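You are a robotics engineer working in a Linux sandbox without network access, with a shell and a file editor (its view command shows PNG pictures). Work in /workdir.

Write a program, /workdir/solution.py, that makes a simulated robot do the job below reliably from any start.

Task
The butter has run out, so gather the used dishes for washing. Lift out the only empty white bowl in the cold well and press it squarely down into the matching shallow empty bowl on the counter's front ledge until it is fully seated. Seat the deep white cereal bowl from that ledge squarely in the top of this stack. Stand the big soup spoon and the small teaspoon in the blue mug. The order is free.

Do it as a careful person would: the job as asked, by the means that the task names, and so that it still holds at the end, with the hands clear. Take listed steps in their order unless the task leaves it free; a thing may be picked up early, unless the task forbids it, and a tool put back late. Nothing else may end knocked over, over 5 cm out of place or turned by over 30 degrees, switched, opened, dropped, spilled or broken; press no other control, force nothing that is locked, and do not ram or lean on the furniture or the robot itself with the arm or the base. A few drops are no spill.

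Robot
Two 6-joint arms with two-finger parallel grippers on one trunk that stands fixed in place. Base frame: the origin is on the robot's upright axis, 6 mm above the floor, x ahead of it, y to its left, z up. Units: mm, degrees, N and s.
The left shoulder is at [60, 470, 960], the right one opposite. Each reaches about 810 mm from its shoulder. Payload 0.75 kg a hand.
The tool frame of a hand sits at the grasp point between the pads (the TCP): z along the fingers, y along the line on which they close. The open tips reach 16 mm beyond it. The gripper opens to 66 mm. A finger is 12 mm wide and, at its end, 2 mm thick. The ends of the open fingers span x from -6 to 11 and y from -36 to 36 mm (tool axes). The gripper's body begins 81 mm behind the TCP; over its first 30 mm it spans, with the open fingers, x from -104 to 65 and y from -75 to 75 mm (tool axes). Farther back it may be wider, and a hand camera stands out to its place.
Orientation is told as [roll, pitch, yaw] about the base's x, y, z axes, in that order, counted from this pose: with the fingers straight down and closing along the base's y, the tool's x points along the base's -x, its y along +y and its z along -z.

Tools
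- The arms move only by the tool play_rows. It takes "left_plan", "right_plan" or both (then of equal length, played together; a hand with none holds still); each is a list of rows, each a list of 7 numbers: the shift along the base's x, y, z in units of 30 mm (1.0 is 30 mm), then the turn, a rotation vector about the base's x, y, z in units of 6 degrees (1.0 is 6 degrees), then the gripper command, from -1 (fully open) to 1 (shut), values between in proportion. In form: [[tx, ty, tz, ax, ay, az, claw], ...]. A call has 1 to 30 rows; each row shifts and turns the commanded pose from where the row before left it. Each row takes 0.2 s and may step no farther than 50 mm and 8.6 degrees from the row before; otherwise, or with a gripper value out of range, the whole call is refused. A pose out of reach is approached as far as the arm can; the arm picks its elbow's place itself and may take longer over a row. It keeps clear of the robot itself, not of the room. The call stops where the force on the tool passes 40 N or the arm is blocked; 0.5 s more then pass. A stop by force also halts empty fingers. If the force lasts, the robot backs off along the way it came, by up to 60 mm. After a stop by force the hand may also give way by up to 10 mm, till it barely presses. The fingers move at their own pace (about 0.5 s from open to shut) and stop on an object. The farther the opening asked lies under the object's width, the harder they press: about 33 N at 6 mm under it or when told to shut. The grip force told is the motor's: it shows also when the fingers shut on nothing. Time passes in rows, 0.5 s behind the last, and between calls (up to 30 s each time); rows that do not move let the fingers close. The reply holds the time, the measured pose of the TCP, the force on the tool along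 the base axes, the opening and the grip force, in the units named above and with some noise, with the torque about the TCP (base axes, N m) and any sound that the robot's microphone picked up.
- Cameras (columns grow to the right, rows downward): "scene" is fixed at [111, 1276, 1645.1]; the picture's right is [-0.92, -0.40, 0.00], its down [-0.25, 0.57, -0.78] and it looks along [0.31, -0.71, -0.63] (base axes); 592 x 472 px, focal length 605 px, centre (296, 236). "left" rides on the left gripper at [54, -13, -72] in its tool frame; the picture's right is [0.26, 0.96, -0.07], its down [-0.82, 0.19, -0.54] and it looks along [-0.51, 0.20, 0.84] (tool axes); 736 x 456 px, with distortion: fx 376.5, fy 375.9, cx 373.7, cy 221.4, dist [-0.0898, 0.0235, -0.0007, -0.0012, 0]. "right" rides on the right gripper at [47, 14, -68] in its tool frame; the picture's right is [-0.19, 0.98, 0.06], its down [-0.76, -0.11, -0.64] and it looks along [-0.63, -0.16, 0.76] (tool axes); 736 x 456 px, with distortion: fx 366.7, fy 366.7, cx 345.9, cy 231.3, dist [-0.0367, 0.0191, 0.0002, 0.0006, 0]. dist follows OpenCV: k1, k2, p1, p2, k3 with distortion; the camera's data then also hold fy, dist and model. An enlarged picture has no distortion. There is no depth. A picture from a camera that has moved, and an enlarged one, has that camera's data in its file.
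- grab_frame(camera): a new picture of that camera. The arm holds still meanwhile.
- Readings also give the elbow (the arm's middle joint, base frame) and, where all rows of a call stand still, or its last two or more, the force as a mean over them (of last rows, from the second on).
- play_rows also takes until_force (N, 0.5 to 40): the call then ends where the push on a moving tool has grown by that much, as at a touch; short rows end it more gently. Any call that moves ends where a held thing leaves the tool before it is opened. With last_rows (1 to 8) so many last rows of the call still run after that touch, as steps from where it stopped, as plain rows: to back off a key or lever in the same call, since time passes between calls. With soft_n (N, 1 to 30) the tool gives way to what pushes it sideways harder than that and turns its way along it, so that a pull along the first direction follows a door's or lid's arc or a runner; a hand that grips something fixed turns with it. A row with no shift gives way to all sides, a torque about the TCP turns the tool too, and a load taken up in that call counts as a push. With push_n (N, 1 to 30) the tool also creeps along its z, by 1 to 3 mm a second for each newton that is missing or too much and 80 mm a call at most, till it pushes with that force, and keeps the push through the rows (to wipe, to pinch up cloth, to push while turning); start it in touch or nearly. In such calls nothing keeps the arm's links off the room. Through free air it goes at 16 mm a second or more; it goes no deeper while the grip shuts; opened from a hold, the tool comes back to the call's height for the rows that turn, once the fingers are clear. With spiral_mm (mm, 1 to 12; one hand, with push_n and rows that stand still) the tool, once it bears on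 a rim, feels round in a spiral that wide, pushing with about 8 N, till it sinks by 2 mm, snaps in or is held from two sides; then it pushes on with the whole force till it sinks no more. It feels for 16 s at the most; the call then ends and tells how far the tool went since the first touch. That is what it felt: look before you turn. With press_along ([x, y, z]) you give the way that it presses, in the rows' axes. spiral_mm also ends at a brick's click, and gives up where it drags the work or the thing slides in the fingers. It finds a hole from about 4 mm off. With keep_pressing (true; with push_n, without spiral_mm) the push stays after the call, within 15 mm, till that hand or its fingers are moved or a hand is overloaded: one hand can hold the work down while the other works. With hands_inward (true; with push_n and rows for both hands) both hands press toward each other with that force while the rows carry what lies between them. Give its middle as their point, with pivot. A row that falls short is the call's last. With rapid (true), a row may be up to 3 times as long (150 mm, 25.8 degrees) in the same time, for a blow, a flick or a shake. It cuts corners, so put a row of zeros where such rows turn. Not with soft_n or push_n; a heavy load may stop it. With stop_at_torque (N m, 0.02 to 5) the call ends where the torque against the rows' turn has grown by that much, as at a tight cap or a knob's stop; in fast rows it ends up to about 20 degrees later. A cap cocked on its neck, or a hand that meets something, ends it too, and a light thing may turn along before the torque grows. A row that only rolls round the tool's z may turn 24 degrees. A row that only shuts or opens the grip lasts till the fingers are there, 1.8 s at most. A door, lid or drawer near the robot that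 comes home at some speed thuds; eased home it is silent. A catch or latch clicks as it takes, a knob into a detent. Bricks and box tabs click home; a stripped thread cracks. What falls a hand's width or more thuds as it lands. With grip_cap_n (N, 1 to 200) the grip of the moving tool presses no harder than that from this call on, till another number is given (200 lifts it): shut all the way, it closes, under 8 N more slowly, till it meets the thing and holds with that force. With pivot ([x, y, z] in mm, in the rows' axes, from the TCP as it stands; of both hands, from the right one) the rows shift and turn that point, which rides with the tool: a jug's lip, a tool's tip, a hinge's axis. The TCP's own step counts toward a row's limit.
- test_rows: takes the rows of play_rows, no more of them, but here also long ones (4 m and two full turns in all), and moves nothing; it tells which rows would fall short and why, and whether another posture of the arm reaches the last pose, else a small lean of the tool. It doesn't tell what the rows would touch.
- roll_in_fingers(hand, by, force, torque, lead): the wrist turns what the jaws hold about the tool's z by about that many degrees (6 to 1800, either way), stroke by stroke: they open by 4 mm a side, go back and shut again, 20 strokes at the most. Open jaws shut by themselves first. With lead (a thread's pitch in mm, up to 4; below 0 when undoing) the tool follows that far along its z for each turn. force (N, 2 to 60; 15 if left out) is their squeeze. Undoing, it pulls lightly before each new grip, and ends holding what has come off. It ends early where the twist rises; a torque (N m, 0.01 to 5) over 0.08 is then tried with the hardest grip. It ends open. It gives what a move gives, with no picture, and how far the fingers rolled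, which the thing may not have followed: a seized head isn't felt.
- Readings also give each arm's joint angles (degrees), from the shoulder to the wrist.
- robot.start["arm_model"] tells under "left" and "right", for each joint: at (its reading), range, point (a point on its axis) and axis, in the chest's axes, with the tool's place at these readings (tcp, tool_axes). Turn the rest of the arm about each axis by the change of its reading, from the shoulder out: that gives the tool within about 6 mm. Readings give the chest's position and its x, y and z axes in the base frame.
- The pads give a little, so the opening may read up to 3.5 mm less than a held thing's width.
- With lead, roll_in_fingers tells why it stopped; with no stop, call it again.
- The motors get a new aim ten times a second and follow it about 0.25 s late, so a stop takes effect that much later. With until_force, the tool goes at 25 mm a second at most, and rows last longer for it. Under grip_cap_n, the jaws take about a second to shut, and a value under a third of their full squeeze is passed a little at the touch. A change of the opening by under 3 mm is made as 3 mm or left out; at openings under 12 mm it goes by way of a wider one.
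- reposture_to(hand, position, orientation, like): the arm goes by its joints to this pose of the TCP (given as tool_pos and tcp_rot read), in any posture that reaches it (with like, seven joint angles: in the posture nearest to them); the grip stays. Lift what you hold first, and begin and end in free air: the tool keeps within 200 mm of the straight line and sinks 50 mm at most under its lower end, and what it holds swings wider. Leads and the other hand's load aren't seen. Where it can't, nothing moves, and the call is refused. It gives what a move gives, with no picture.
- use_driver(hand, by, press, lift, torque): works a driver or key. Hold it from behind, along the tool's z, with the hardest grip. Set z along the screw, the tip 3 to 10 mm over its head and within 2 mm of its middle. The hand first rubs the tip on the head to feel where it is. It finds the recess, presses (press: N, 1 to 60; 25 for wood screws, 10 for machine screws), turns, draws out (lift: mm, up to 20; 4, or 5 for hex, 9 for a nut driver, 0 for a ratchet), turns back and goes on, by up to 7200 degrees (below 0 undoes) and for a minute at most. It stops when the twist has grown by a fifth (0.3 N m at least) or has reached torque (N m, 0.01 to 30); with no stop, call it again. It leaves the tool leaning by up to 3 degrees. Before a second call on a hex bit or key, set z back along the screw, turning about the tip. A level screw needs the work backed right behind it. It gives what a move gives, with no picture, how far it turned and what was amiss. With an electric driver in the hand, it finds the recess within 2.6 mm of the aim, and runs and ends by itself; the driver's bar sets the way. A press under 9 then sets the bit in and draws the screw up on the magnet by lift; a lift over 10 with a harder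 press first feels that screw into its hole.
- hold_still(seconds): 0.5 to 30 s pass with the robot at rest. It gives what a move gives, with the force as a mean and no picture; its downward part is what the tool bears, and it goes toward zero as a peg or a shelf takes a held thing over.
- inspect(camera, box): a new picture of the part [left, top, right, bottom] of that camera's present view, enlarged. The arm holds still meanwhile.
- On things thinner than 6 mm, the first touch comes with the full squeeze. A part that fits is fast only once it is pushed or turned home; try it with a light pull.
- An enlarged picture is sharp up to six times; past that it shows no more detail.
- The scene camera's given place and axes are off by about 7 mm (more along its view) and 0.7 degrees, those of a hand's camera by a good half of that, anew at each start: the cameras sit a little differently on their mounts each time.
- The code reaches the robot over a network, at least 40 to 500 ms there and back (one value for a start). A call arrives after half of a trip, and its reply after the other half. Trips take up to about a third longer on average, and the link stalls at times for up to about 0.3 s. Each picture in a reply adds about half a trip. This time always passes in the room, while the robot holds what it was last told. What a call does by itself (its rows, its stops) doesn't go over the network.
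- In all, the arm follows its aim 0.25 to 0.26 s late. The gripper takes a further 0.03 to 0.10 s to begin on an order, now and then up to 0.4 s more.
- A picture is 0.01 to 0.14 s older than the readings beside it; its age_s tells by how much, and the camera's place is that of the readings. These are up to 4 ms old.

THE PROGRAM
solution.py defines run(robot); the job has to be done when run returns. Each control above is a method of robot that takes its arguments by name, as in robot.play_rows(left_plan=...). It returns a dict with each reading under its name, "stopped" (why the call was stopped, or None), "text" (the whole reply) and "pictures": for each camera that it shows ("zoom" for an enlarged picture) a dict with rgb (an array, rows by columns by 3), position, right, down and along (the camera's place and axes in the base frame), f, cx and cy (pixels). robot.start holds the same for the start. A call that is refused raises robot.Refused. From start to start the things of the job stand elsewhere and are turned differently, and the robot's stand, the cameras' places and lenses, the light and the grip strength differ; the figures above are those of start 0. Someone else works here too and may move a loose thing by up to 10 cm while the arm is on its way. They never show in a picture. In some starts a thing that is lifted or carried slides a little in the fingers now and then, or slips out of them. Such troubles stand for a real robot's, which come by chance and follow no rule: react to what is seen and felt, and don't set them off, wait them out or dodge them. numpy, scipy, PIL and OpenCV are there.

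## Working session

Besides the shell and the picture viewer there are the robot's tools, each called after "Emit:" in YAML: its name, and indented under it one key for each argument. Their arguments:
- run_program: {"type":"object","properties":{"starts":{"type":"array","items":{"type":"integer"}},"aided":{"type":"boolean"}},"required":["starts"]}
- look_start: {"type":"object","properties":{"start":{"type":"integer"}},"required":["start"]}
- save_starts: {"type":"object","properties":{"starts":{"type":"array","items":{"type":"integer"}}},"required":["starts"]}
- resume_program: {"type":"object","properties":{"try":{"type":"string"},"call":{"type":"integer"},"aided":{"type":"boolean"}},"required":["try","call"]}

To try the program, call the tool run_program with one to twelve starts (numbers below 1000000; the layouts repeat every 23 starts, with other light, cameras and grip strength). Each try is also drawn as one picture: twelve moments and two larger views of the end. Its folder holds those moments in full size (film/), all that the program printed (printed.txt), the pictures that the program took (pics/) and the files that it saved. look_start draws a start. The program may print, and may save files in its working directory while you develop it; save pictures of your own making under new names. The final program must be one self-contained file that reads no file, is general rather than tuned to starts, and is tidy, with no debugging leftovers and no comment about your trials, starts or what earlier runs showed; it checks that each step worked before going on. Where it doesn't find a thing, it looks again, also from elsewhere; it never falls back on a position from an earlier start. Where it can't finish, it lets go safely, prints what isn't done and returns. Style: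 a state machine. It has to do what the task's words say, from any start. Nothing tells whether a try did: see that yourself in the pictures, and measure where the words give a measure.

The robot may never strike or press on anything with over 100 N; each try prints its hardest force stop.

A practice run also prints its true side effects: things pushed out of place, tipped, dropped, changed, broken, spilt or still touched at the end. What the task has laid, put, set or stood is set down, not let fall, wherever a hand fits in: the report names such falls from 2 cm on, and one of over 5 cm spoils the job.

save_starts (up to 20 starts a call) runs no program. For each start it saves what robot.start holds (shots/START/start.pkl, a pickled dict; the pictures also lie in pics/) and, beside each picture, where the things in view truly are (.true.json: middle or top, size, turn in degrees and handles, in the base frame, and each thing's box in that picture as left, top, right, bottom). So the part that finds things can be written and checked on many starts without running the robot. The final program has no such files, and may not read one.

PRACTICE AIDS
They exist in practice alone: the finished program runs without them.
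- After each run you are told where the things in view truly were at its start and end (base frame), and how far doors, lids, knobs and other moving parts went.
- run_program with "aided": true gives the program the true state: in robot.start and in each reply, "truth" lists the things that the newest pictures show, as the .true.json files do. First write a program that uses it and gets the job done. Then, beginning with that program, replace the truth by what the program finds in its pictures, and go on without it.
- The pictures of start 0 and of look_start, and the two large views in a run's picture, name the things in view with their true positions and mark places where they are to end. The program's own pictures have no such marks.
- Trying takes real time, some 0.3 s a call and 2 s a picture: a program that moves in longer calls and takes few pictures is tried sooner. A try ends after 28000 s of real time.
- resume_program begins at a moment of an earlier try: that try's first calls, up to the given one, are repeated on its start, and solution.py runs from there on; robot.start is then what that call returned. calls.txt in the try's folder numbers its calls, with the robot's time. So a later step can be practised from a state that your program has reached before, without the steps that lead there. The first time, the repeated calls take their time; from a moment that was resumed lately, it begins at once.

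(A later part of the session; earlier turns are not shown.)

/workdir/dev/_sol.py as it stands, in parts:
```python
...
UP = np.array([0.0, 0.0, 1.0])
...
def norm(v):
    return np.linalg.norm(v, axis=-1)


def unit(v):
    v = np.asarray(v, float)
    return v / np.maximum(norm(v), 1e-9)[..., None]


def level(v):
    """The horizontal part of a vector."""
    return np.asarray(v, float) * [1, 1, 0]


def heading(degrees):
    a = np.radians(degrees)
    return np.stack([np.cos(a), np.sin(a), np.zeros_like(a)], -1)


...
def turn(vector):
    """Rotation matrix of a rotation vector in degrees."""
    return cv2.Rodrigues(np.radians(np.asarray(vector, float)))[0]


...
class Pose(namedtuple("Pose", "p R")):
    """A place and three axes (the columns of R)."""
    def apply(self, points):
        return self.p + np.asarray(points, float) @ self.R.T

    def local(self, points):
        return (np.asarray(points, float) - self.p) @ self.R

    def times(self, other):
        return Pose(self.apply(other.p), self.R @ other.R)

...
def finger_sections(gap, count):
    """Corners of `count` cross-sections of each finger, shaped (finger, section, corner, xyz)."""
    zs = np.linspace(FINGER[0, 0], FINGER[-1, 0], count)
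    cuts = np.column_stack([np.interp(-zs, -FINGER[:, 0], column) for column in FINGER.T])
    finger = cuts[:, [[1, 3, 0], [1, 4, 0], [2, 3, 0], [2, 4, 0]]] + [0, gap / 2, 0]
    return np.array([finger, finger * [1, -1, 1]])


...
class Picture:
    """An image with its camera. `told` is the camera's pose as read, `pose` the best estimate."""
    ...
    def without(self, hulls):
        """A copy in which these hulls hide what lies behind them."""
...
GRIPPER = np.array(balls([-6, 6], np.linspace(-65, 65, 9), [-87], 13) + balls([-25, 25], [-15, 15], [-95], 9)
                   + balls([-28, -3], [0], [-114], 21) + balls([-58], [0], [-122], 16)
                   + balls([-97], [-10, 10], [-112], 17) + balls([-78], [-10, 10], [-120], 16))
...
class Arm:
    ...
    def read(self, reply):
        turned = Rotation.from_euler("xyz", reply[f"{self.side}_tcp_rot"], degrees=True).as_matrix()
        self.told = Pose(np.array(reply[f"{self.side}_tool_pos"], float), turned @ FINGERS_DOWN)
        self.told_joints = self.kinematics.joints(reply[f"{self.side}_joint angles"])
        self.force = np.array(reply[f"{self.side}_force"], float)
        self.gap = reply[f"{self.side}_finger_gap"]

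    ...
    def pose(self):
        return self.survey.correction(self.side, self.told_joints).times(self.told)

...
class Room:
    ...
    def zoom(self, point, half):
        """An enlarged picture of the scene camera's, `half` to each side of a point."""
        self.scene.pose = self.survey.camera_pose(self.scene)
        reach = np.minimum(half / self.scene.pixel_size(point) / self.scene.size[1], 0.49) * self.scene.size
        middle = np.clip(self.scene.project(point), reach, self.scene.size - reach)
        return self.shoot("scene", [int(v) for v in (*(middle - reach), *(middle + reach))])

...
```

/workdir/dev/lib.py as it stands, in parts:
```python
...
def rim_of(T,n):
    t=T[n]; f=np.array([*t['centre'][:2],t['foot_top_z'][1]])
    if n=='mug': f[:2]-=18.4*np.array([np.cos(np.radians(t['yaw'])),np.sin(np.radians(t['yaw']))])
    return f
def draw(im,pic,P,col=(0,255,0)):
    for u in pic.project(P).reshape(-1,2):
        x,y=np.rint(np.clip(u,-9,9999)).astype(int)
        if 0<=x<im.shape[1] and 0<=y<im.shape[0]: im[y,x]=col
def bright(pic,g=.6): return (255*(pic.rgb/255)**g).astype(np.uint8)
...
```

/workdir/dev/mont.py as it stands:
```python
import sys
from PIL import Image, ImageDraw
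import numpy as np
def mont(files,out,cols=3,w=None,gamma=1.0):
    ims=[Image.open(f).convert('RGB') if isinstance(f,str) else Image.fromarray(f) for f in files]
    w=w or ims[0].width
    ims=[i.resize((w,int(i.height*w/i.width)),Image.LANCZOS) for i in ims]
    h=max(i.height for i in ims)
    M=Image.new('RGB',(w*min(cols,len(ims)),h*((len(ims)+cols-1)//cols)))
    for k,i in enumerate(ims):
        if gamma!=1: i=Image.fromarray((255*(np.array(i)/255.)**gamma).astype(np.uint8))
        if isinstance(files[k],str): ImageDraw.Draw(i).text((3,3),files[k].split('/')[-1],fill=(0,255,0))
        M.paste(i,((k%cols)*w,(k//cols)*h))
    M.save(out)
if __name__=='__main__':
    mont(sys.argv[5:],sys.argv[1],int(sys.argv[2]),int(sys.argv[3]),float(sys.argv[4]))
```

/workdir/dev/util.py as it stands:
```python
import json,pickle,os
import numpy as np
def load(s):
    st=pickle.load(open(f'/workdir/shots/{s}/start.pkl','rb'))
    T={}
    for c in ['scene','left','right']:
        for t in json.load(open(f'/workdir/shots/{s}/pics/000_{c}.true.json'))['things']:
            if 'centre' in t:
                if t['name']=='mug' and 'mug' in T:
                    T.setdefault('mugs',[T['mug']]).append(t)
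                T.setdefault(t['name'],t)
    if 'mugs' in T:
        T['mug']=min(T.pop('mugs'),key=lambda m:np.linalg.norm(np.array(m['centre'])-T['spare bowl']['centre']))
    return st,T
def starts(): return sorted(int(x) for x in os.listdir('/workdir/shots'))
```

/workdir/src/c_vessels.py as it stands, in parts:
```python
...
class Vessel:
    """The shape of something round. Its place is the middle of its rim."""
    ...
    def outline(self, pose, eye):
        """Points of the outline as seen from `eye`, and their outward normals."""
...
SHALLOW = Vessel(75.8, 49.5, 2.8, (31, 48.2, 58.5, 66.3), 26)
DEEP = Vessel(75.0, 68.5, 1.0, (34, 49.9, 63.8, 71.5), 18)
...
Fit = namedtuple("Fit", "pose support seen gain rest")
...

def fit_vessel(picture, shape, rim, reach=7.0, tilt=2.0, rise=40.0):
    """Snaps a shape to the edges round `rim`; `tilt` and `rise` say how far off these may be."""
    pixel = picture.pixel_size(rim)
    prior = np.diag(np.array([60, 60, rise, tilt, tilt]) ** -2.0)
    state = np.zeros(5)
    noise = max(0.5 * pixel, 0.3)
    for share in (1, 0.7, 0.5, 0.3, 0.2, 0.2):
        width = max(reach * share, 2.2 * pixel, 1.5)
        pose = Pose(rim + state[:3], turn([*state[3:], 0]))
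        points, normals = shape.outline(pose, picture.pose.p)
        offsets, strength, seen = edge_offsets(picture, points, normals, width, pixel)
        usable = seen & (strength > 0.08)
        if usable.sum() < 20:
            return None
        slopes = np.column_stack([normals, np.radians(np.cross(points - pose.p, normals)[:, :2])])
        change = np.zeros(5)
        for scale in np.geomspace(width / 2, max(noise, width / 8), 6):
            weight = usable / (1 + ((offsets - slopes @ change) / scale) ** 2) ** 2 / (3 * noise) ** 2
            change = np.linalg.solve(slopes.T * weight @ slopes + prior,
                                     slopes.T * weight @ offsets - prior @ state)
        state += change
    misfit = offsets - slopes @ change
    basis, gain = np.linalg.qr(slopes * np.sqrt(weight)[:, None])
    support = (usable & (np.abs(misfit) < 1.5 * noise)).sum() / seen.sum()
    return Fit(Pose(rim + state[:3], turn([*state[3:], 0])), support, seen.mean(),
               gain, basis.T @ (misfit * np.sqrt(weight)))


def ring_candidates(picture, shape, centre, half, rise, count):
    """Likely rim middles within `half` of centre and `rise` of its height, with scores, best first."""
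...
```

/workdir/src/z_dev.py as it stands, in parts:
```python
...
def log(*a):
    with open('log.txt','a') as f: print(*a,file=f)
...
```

View /workdir/view/a.png

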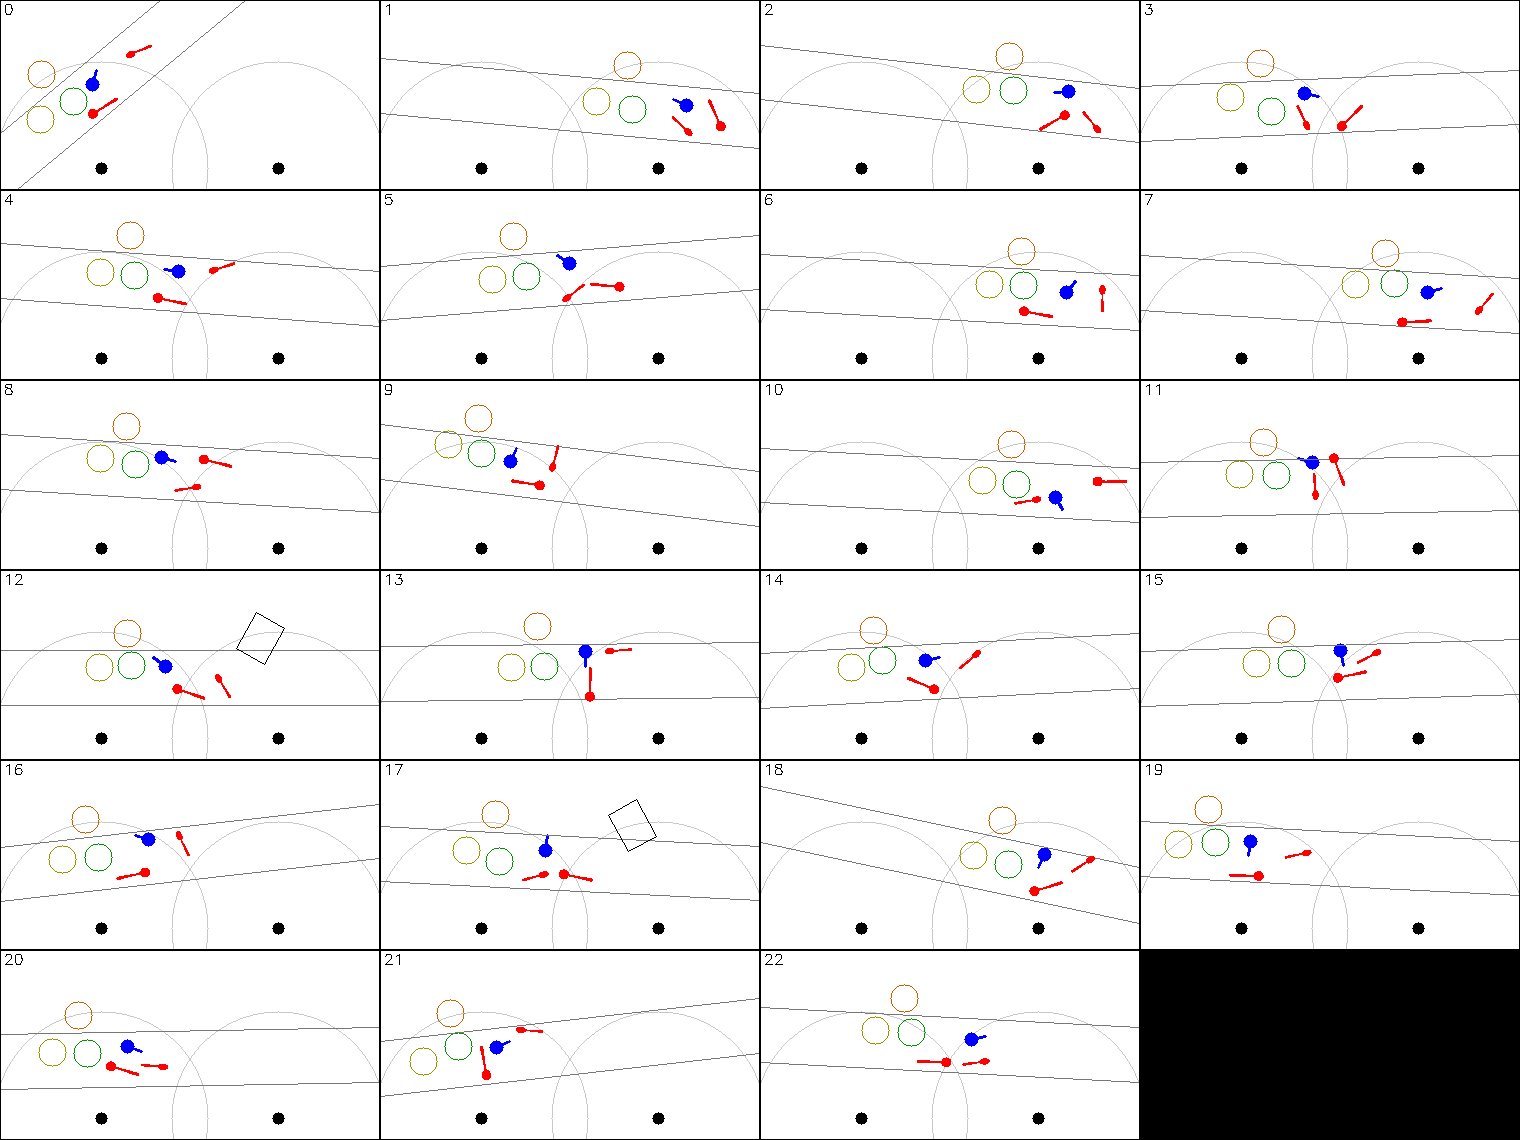

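```bash
cd /workdir && grep -v sight runs/009_start16/log.txt | sed -n 14,75p | cut -c1-170; cd dev; python -c "
from lib import *
for s in range(23):
    st,T=load(s); print(s,np.round(st['pictures']['scene']['position']),end='; ')
"
```

```text
WALL 97.500133325302 6.604438411992248 handle -174.00000000000003 74.0 [-0.  -0.1  0.2  0.3  1.1  0.2]
grasp 0 0 [20.5] [645.1 633.2 802.5] [14.9 44.2 77.7  4.3 26.4 -4.7] bowl will turn [26.5 12.4 17.2]
   play l 8  at [644.8 633.7 957.7] err [-0.3  0.5  5.2] [ 0.1 -0.3 -0.2] F [4.6 0.  7.1] gap 40.0 
   play l 3  at [645.6 634.5 913. ] err [0.5 1.2 0.5] [-0.  -0.1  0.1] F [5.7 1.1 6. ] gap 40.0 
   play l 2  at [644.6 634.5 877.2] err [-0.5  1.3 -0.2] [ 0.  -0.1  0.3] F [4.6 2.6 6.5] gap 40.0 
   play l 2  at [645.9 632.6 847.1] err [ 0.8 -0.7 -0.4] [ 0.3  0.2 -0.1] F [5.3 2.7 5.9] gap 40.0 
   play l 2  at [645.6 630.2 821.9] err [ 0.5 -3.1 -0.6] [-0.2 -0.1 -0.1] F [5.6 0.9 7. ] gap 40.0 
   play l 1  at [645.1 632.9 810.4] err [ 0.  -0.4  1.9] [-0.2 -0.1 -0.3] F [ 5.  -0.7  6.1] gap 40.2 
   play l 1  at [643.8 634.1 802. ] err [-1.3  0.9 -0.4] [-0.   0.2  0.1] F [-0.4  0.2  7. ] gap 40.2 
   play l 0  at [645.  634.  802.4] err   F [-5.9 -2.4  7.3] gap 16.5 
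   play l 0  at [645.  634.  802.4] err   F [-5.4 -1.7  7.6] gap 16.5 
TRUE shut butt [659.0, 570.0, 784.0] yaw -72.0 tilt 0 z [759.0, 809.0]
   play l 3  at [645.1 631.1 828.7] err [-0.  -2.2  1.2] [-0.4 -0.3  0.4] F [-3.8 -2.2 -3.6] gap 7.0 
   play l 3  at [640.6 633.7 848. ] err [ -4.5   0.5 -14.5] [ 0.2  1.4 -0.7] F [-1.9 -1.2 -9.6] gap 3.5 
TRUE up60 butt [657.0, 582.0, 797.0] yaw -65.0 tilt 28 z [739.0, 855.0]
   play l 7  at [644.2 635.8 917.2] err [-0.9  2.6 -5.3] [ 0.5  1.  -0.2] F [ -1.4   0.2 -12.2] gap 3.5 
   play l 8  at [ 647.5  634.  1002. ] err [ 2.4  0.8 -0.5] [-0.2  0.1  0. ] F [ -0.4   0.5 -12.3] gap 3.5 
   play l 19  at [ 369.8  513.4 1039.8] err [ 0.4 -2.1 11.4] [1.4 0.3 0.8] F [14.2 -1.7  0.6] gap 3.5 
   play l 3  at [ 369.2  515.1 1011.2] err [-0.3 -0.4  2.8] [ 0.3 -0.4  0.3] F [-1.5 -2.6  6.1] gap 3.5 
TRUE over butt [440.0, 495.0, 991.0] yaw -10.0 tilt 7 z [956.0, 1025.0] spar [438.0, 483.0, 918.0] yaw -86.0 tilt 0 z [893.0, 943.0]
expect [434.1 484.5 991.3]
   play l 4  at [369.1 516.5 981.7] err [-0.3  1.  -1.7] [-0.3 -0.1 -0.3] F [-0.3 -2.8  6.5] gap 3.5 
   play l 2  at [369.8 516.1 971.1] err [ 0.3  0.7 -0.3] [-0.1 -0.3 -0.1] F [-0.1  0.   5.9] gap 3.5 
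   play l 1  at [369.7 515.5 963. ] err [ 0.3 -0.  -0.4] [-0.1  0.4  0.2] F [0.2 0.1 6.5] gap 3.5 
   play l 1  at [369.9 514.5 958.9] err [ 0.5 -1.   1.5] [ 0.1 -0.3 -0.2] F [ 1.1 -0.6  6.5] gap 3.5 
   play l 1  at [370.2 514.4 955.3] err [ 0.8 -1.1  1.9] [ 0.3 -0.1 -0.6] F [-2.2 -3.3  8. ] gap 3.5 
TRUE down butt [441.0, 493.0, 935.0] yaw -11.0 tilt 7 z [901.0, 969.0] spar [438.0, 484.0, 919.0] yaw -86.0 tilt 1 z [891.0, 946.0]
   play l 0  at [371.2 514.2 956.1] err   F [-0.2 -3.3  1. ] gap 13.0 
TRUE open butt [439.0, 491.0, 934.0] yaw -12.0 tilt 10 z [894.0, 973.0] spar [436.0, 484.0, 919.0] yaw -87.0 tilt 3 z [890.0, 949.0]
   play l 9  at [339.5 493.7 986.7] err [-3.   2.3 -3.5] [-0.5  0.2  1. ] F [  2.4   2.1 -10.6] gap 13.4 
   play l 5  at [ 341.2  492.  1046.3] err [ 1.6 -1.8 -0.4] [-0.   0.2 -0.2] F [  2.3  -1.  -10.7] gap 13.4 
TRUE out butt [437.0, 493.0, 930.0] yaw -8.0 tilt 9 z [894.0, 966.0] spar [435.0, 486.0, 918.0] yaw -84.0 tilt 0 z [893.0, 943.0]
   play l 20  at [ 433.3  485.5 1000.6] err [-0.8  1.   2.8] [-0.  -0.5  0.5] F [-15.5  -1.4  -5.8] gap 0.0 
   play l 7  at [434.1 485.4 948.3] err [0.1 0.9 2.9] [-0.3 -0.1 -0.1] F [3.3 1.4 7.5] gap 0.0 
   play l 2  at [434.4 484.8 932.5] err [0.4 0.3 0.1] [ 0.1 -0.1 -0.1] F [2.9 1.2 7.3] gap 0.0 
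   play l 1  at [434.5 483.7 926. ] err [ 0.5 -0.8 -0.4] [0.1 0.1 0.4] F [2.  1.4 6.6] gap 0.0 
   play l 1  at [434.6 483.9 924.9] err [ 0.6 -0.6  1.5] [ 0.1 -0.1 -0.2] F [ 7.1 -0.4 14.8] gap 0.0 
   play l 1  at [434.8 484.1 924.5] err [ 0.7 -0.4  4.2] [-0.3 -0.2 -0.2] F [-0.1 -1.7 19.2] gap 0.0 
   play l 1  at [435.  484.1 924.6] err [ 1.  -0.4  7.2] [-0.3 -0.9 -0.2] F [ 4.  -1.5 31.2] gap 0.0 
TRUE touch butt [437.0, 493.0, 930.0] yaw -8.0 tilt 9 z [893.0, 967.0] spar [435.0, 486.0, 918.0] yaw -84.0 tilt 0 z [893.0, 943.0]
push 10 [ 0.1 -0.5  4. ] [ 0.  -1.4 14.5] ['time: 85.5']
push 28 [ 2.3 -1.   4.8] [ 0.7 -0.5  1.4] ['time: 87.0', 'stops so far: 1, the hardest at 40 N', 'stopped in row 5 (left hand): the force on the tool passed its limit at 
TRUE pressed butt [438.0, 494.0, 930.0] yaw -7.0 tilt 10 z [891.0, 969.0] spar [435.0, 487.0, 918.0] yaw -84.0 tilt 0 z [893.0, 943.0]
   play l 7  at [ 435.9  485.6 1027.9] err [1.9 1.1 0. ] [ 0.  -0.  -0.1] F [ 0.2 -0.1 -9.6] gap 0.0 
TRUE end butt [438.0, 494.0, 930.0] yaw -7.0 tilt 10 z [891.0, 969.0] spar [435.0, 487.0, 918.0] yaw -84.0 tilt 0 z [893.0, 943.0] cere [425.0, 677.0, 927.0] yaw 51.0 til
grasp 32.76207689463379 44.20943230686362 [44.2] [492.7 678.7 958.2] [ 23.8  34.5  59.3   4.5  96.  113.7] bowl will turn [0. 0. 0.]
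   play l 20  at [ 492.6  678.7 1111.5] err [-0.  -0.   3.4] [-0.6  0.3  0.1] F [-20.   -9.3 -13.1] gap 40.0 
   play l 3  at [ 493.9  679.5 1067.8] err [ 1.3  0.8 -0.4] [ 0.  -0.2  0.1] F [-26.8 -11.4 -13.8] gap 40.0 
   play l 2  at [ 492.3  679.2 1033. ] err [-0.4  0.5 -0.1] [-0.1  0.3 -0.1] F [30.6 13.9 11.2] gap 40.0 
   play l 2  at [ 492.5  678.6 1002.5] err [-0.2 -0.1 -0.7] [-0.2  0.2 -0. ] F [28.8 13.2  6.9] gap 40.0 
   play l 2  at [491.9 678.  978.7] err [-0.8 -0.7  0.5] [-0.  -0.5 -0.2] F [26.6 12.4  5.4] gap 40.0 
   play l 1  at [493.  678.8 969.9] err [0.3 0.  5.7] [ 0.5 -0.6  0.3] F [4.4 2.8 6.8] gap 40.0 
   play l 1  at [493.  678.2 957. ] err [ 0.3 -0.6 -1.2] [-0.   0.   0.1] F [5.2 2.2 6.7] gap 40.0 
   play l 0  at [493.  678.  956.2] err   F [-1.2 -1.1  7. ] gap 3.8 
   play l 0  at [493.  678.  956.2] err   F [-1.2 -1.   6.8] gap 3.8 
TRUE shut cere [427.0, 677.0, 927.0] yaw 50.0 tilt 1 z [892.0, 962.0] spar [435.0, 487.0, 918.0] yaw -84.0 tilt 0 z [893.0, 943.0]
   play l 3  at [492.  678.1 978.6] err [-0.6 -0.6 -4.5] [-0.2  0.4 -0.1] F [-0.7 -0.3 -5. ] gap 3.0 
   play l 4  at [ 492.7  678.7 1019.5] err [ 0.1 -0.   1.3] [ 0.2  0.1 -0. ] F [-27.  -11.7 -14.8] gap 3.0 
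TRUE up60 cere [430.0, 679.0, 982.0] yaw 50.0 tilt 6 z [937.0, 1027.0] spar [435.0, 487.0, 918.0] yaw -84.0 tilt 0 z [893.0, 943.0]
   play l 5  at [ 493.2  679.2 1077.2] err [ 0.5  0.5 -0.9] [ 0.1  0.2 -0. ] F [-25.9 -11.2 -16.9] gap 3.0 
   play l 2  at [ 495.3  679.1 1052.2] err [ 2.6  0.4 -6. ] [-0.5  0.4  0.1] F [-5.5 -2.  -3.9] gap 3.0 stopped in row 2 (left hand): the force on the tool passed its lim
   play l 12  at [ 470.7  420.5 1059.2] err [ 1.  -1.3  2.3] [-0.5 -0.1 -0.1] F [23.3 -4.8  4.8] gap 3.0 
0 [ 111. 1276. 1645.]; 1 [  216. -1327.  1924.]; 2 [1032. -918. 1641.]; 3 [ 970.  412. 1756.]; 4 [1114.  448. 1647.]; 5 [ 872.  716. 1598.]; 6 [ 415. -962. 1816.]; 7 [1065.  104. 1869.]; 8 [ 986.  -26. 1692.]; 9 [ 735.  746. 1860.]; 10 [1052.  409. 1752.]; 11 [ 922.  563. 1732.]; 12 [ 983.  594. 1571.]; 13 [1013.  276. 1794.]; 14 [ 635.  656. 1803.]; 15 [ 449. 1467. 1916.]; 16 [1046. -258. 1845.]; 17 [1090.  388. 1743.]; 18 [1067.   13. 1845.]; 19 [ 990. 1021. 1617.]; 20 [ 919.  962. 1650.]; 21 [ 996. -547. 1684.]; 22 [ 960. -497. 1484.]; 
```

```bash
cd /workdir && ls runs/009_start5 runs/009_start5/pics | head -80 | tr '\n' ' '; python dev/mont.py view/a.png 3 500 0.8 runs/009_start1/z*_end.png runs/009_start5/z*_end.png runs/009_start16/z*_end.png
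```

```text
runs/009_start5: calls.txt film film.png held_b.pkl held_c.pkl log.txt pics printed.txt solution.py z01_open.png z02_shut.png z03_up60.png z04_over.png z05_over.png z06_down.png z07_open.png z08_out.png z09_touch.png z10_pressed.png z11_end.png z12_open.png z13_shut.png z14_up60.png z15_over.png z16_over.png z17_down.png z18_open.png z19_out.png z20_touch.png z21_pressed.png z22_end.png  runs/009_start5/pics: 000_left.json 000_left.png 000_right.json 000_right.png 000_scene.json 000_scene.png 001_zoom.json 001_zoom.png 002_zoom.json 002_zoom.png 003_zoom.json 003_zoom.png 004_zoom.json 004_zoom.png 008_left.json 008_left.png 011_left.json 011_left.png 013_left.json 013_left.png 016_left.json 016_left.png 019_left.json 019_left.png 021_left.json 021_left.png 024_left.json 024_left.png 026_left.json 026_left.png 036_left.json 036_left.png 040_zoom.json 040_zoom.png 043_zoom.json 043_zoom.png 050_zoom.json 050_zoom.png 051_left.json 051_left.png 058_zoom.json 058_zoom.png 060_zoom.json 060_zoom.png 064_zoom.json 064_zoom.png 
```

View /workdir/view/a.png

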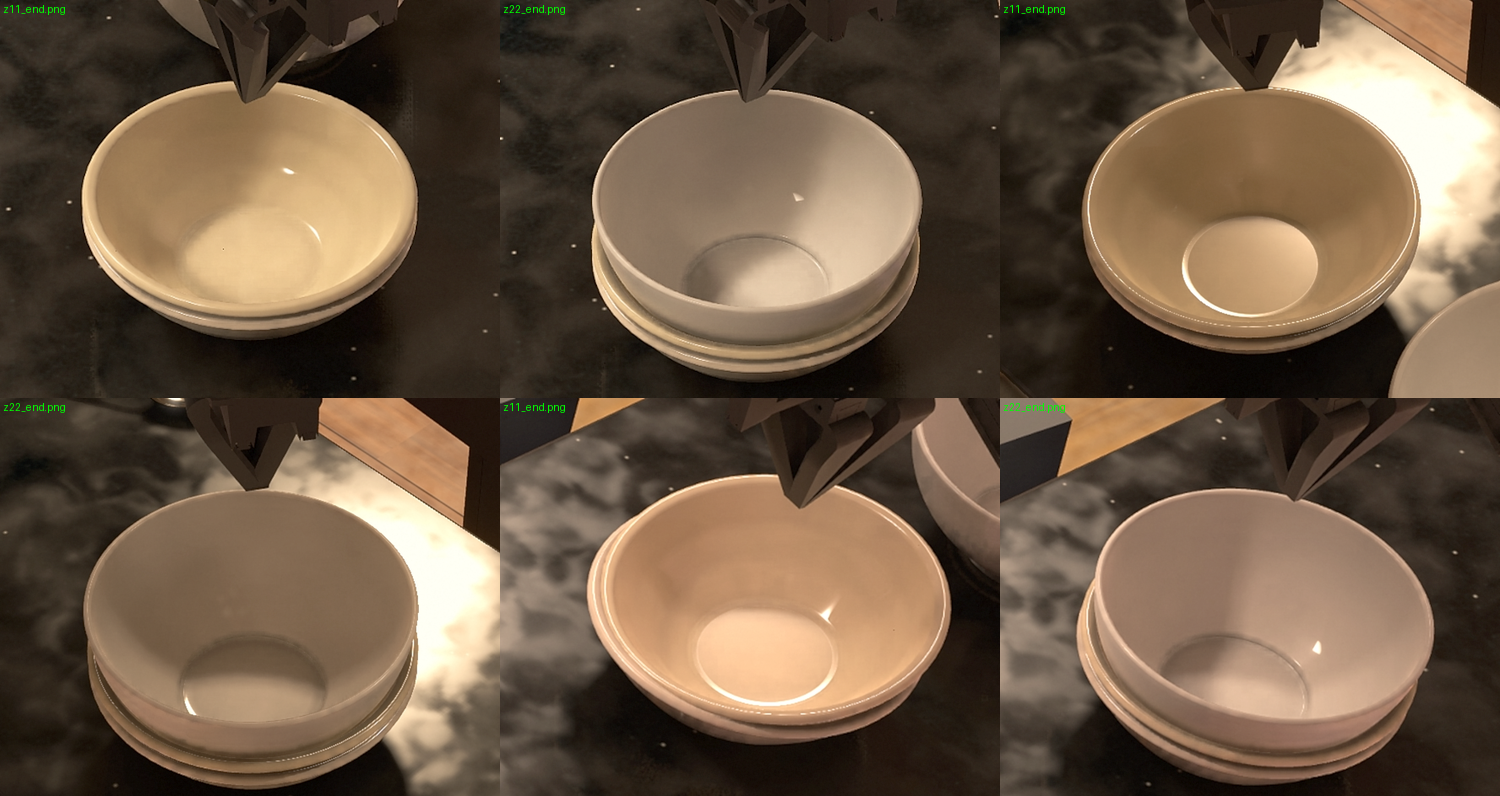

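```bash
cd /workdir && python - <<'EOF'
import re
p='src/c_vessels.py'; s=open(p).read()
s=s.replace('''def fit_vessel(picture, shape, rim, reach=7.0, tilt=2.0, rise=40.0):
    """Snaps a shape to the edges round `rim`; `tilt` and `rise` say how far off these may be."""''','''def fit_vessel(picture, shape, rim, reach=7.0, tilt=2.0, rise=40.0, axes=np.eye(3)):
    """Snaps a shape to the edges round `rim`; `tilt` and `rise` say how far off these may be."""''')
s=s.replace("pose = Pose(rim + state[:3], turn([*state[3:], 0]))","pose = Pose(rim + state[:3], turn([*state[3:], 0]) @ axes)")
s=s.replace("return Fit(Pose(rim + state[:3], turn([*state[3:], 0])), support","return Fit(Pose(rim + state[:3], turn([*state[3:], 0]) @ axes), support")
open(p,'w').write(s)
EOF
cat > dev/t19.py <<'EOF'
from lib import *
import glob,json
from PIL import Image
ims=[]
def tiltv(R): return np.degrees(R[:2,2])
for r in ('1','5','16'):
  for k,sh,n in (('b',SHALLOW,'butter bowl'),('c',DEEP,'cereal bowl')):
    d,_,tool,held,T,base=pickle.load(open(f'../runs/009_start{r}/held_{k}.pkl','rb'))
    pic=Picture.__new__(Picture); pic.__dict__=d; pic.pose=Pose(*d['pose']); tool=Pose(*tool); held=Pose(*held); P=tool.times(held)
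    pic=pic.without([tool.apply(finger_sections(4,4)).reshape(-1,3),tool.apply(GRIPPER[:18,:3]*[2,1.15,1])])
    fits=[]
    for v in [np.zeros(3),*(heading(np.arange(0,360,60.))*7),*(heading(np.arange(0,360,45.))*15)]:
        R=turn(v); f=fit_vessel(pic,sh,tool.p+R@(P.p-tool.p),9,8,10,R@P.R)
        if f: fits.append(f)
    fits.sort(key=lambda f:-f.support*f.seen); f=fits[0]
    print(r,k,[round(f.support,2) for f in fits[:8]],f'seen {f.seen:.2f}','tilt',tiltv(f.pose.R),'true',T[n]['tilt'],'err',f.pose.apply([0,0,-sh.height/2])-T[n]['centre'],'pred err',P.apply([0,0,-sh.height/2])-T[n]['centre'],'base err',base-rim_of(T,'spare bowl'),'lip',norm(f.pose.local(tool.p)[:2])-norm(P.local(tool.p)[:2]),f.pose.local(tool.p)[2]-P.local(tool.p)[2])
    im=bright(pic,.8); draw(im,pic,sh.outline(f.pose,pic.pose.p)[0]); ims.append(im)
  for z,sh,n in (('z11',SHALLOW,'butt'),('z22',DEEP,'cere')):
    ref=np.array(Image.open(f'../runs/009_start{r}/{z}_end.png'))
    f=[f for f in glob.glob(f'../runs/009_start{r}/pics/*zoom.png') if np.array_equal(np.array(Image.open(f).convert('RGB')),ref)][0]
    j=json.load(open(f[:-3]+'json')); j['rgb']=ref; pic=Picture(j,'scene')
    line=[l for l in open(f'../runs/009_start{r}/log.txt') if l.startswith('TRUE end')][z=='z22']
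    import re; m=re.search(n+r' (\[.*?\]) yaw \S+ tilt (\d+)',line); rim=np.array(eval(m[1]))+UP*sh.height/2
    rim=ring_candidates(pic,sh,rim,40,2,1)[0][1]
    hull=sh.hull(Pose(rim,np.eye(3))); tow=unit(level(pic.pose.p-rim)); out=[]
    for lim in (10,35,200):
        f=fit_vessel(pic.without([hull[(hull-rim)@tow>lim]]),sh,rim,7,10,10); out.append(f'{lim}: {f.support:.2f} {f.seen:.2f} {tiltv(f.pose.R)}')
        if lim==10: im=bright(pic,.8); draw(im,pic,sh.outline(f.pose,pic.pose.p)[0]); ims.append(im)
    f=fit_vessel(pic,Vessel(sh.radius,5,2.8 if sh is SHALLOW else 1),rim,7,10,10); out.append(f'lip: {f.support:.2f} {f.seen:.2f} {tiltv(f.pose.R)}')
    print('  seat',r,n,'true',m[2],*out)
mont(ims,'../view/a.png',4,380)
EOF
cd dev && OMP_NUM_THREADS=1 python t19.py
```

```text
1 b [np.float64(0.99), np.float64(0.99), np.float64(0.99), np.float64(0.99), np.float64(0.99), np.float64(0.99), np.float64(0.99), np.float64(0.5)] seen 0.91 tilt [2.5  1.25] true 3 err [-1.37 -3.37  2.08] pred err [-3.65 -7.07 -0.77] base err [-1.06 -1.89  1.33] lip -2.5199422369646243 -3.0088080851010073
1 c [np.float64(0.99), np.float64(0.98), np.float64(0.98), np.float64(0.98), np.float64(0.98), np.float64(0.98), np.float64(0.98), np.float64(0.98)] seen 0.94 tilt [ 0.27 -5.14] true 6 err [-1.32 -5.3   5.09] pred err [-3.6  -6.85  9.93] base err [ 0.94 -9.89  1.33] lip 1.938844062326936 -2.1199436468353965
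  seat 1 butt true 0 10: 0.91 0.65 [ 0.29 -0.64] 35: 0.74 1.00 [-0.2  -3.74] 200: 0.74 1.00 [-0.2  -3.74] lip: 0.79 1.00 [-0.23 -3.14]
  seat 1 cere true 0 10: 0.93 0.68 [ 0.23 -0.15] 35: 0.98 0.68 [0.35 0.44] 200: 0.62 1.00 [ 0.34 -2.01] lip: 0.71 1.00 [1.2  0.74]
5 b [np.float64(0.77), np.float64(0.75), np.float64(0.71), np.float64(0.71), np.float64(0.71), np.float64(0.7), np.float64(0.59), np.float64(0.57)] seen 0.87 tilt [0.57 0.02] true 2 err [5.74 5.01 6.37] pred err [7.9  1.19 9.64] base err [6.57 5.63 6.35] lip -3.6384688093823314 2.450922531116312
5 c [np.float64(0.68), np.float64(0.65), np.float64(0.66), np.float64(0.61), np.float64(0.53), np.float64(0.65), np.float64(0.62), np.float64(0.59)] seen 0.79 tilt [-1.9  -6.17] true 6 err [ 7.68  8.35 11.74] pred err [10.91  1.31 14.97] base err [4.57 6.63 6.35] lip -2.670259969454719 -4.182515765384251
  seat 5 butt true 0 10: 0.83 0.62 [-0.54  1.57] 35: 0.80 0.74 [0.53 2.31] 200: 0.79 1.00 [0.93 2.45] lip: 0.78 1.00 [0.94 2.48]
  seat 5 cere true 0 10: 0.90 0.60 [-1.2  -0.75] 35: 0.90 0.66 [-1.26 -0.85] 200: 0.64 1.00 [-0.06  2.31] lip: 0.75 1.00 [-1.88 -1.92]
16 b [np.float64(0.75), np.float64(0.75), np.float64(0.75), np.float64(0.6), np.float64(0.52), np.float64(0.51), np.float64(0.49), np.float64(0.48)] seen 0.92 tilt [-3.32 -7.91] true 7 err [-15.08  12.43 -13.05] pred err [ -5.92 -10.49   0.29] base err [-3.94  1.53 -1.12] lip -16.488016391811243 14.833456621687374
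16 c [np.float64(0.84), np.float64(0.84), np.float64(0.76), np.float64(0.55), np.float64(0.54), np.float64(0.55), np.float64(0.54), np.float64(0.51)] seen 0.91 tilt [-3.34  5.07] true 6 err [-1.64 -0.36  2.86] pred err [-6.88  5.26  8.17] base err [-0.94 -2.47 -1.12] lip -4.055995216356948 -1.7372072284831308
  seat 16 butt true 10 10: 0.53 0.60 [-1.84 -8.68] 35: 0.41 0.81 [  1.28 -10.64] 200: 0.47 1.00 [-0.52 -3.3 ] lip: 0.48 1.00 [-0.1  -2.78]
  seat 16 cere true 1 10: 0.99 0.56 [ 0.1  -1.33] 35: 0.97 0.67 [ 0.08 -1.29] 200: 0.64 1.00 [ 0.22 -2.93] lip: 0.79 1.00 [-0.82 -0.31]
```

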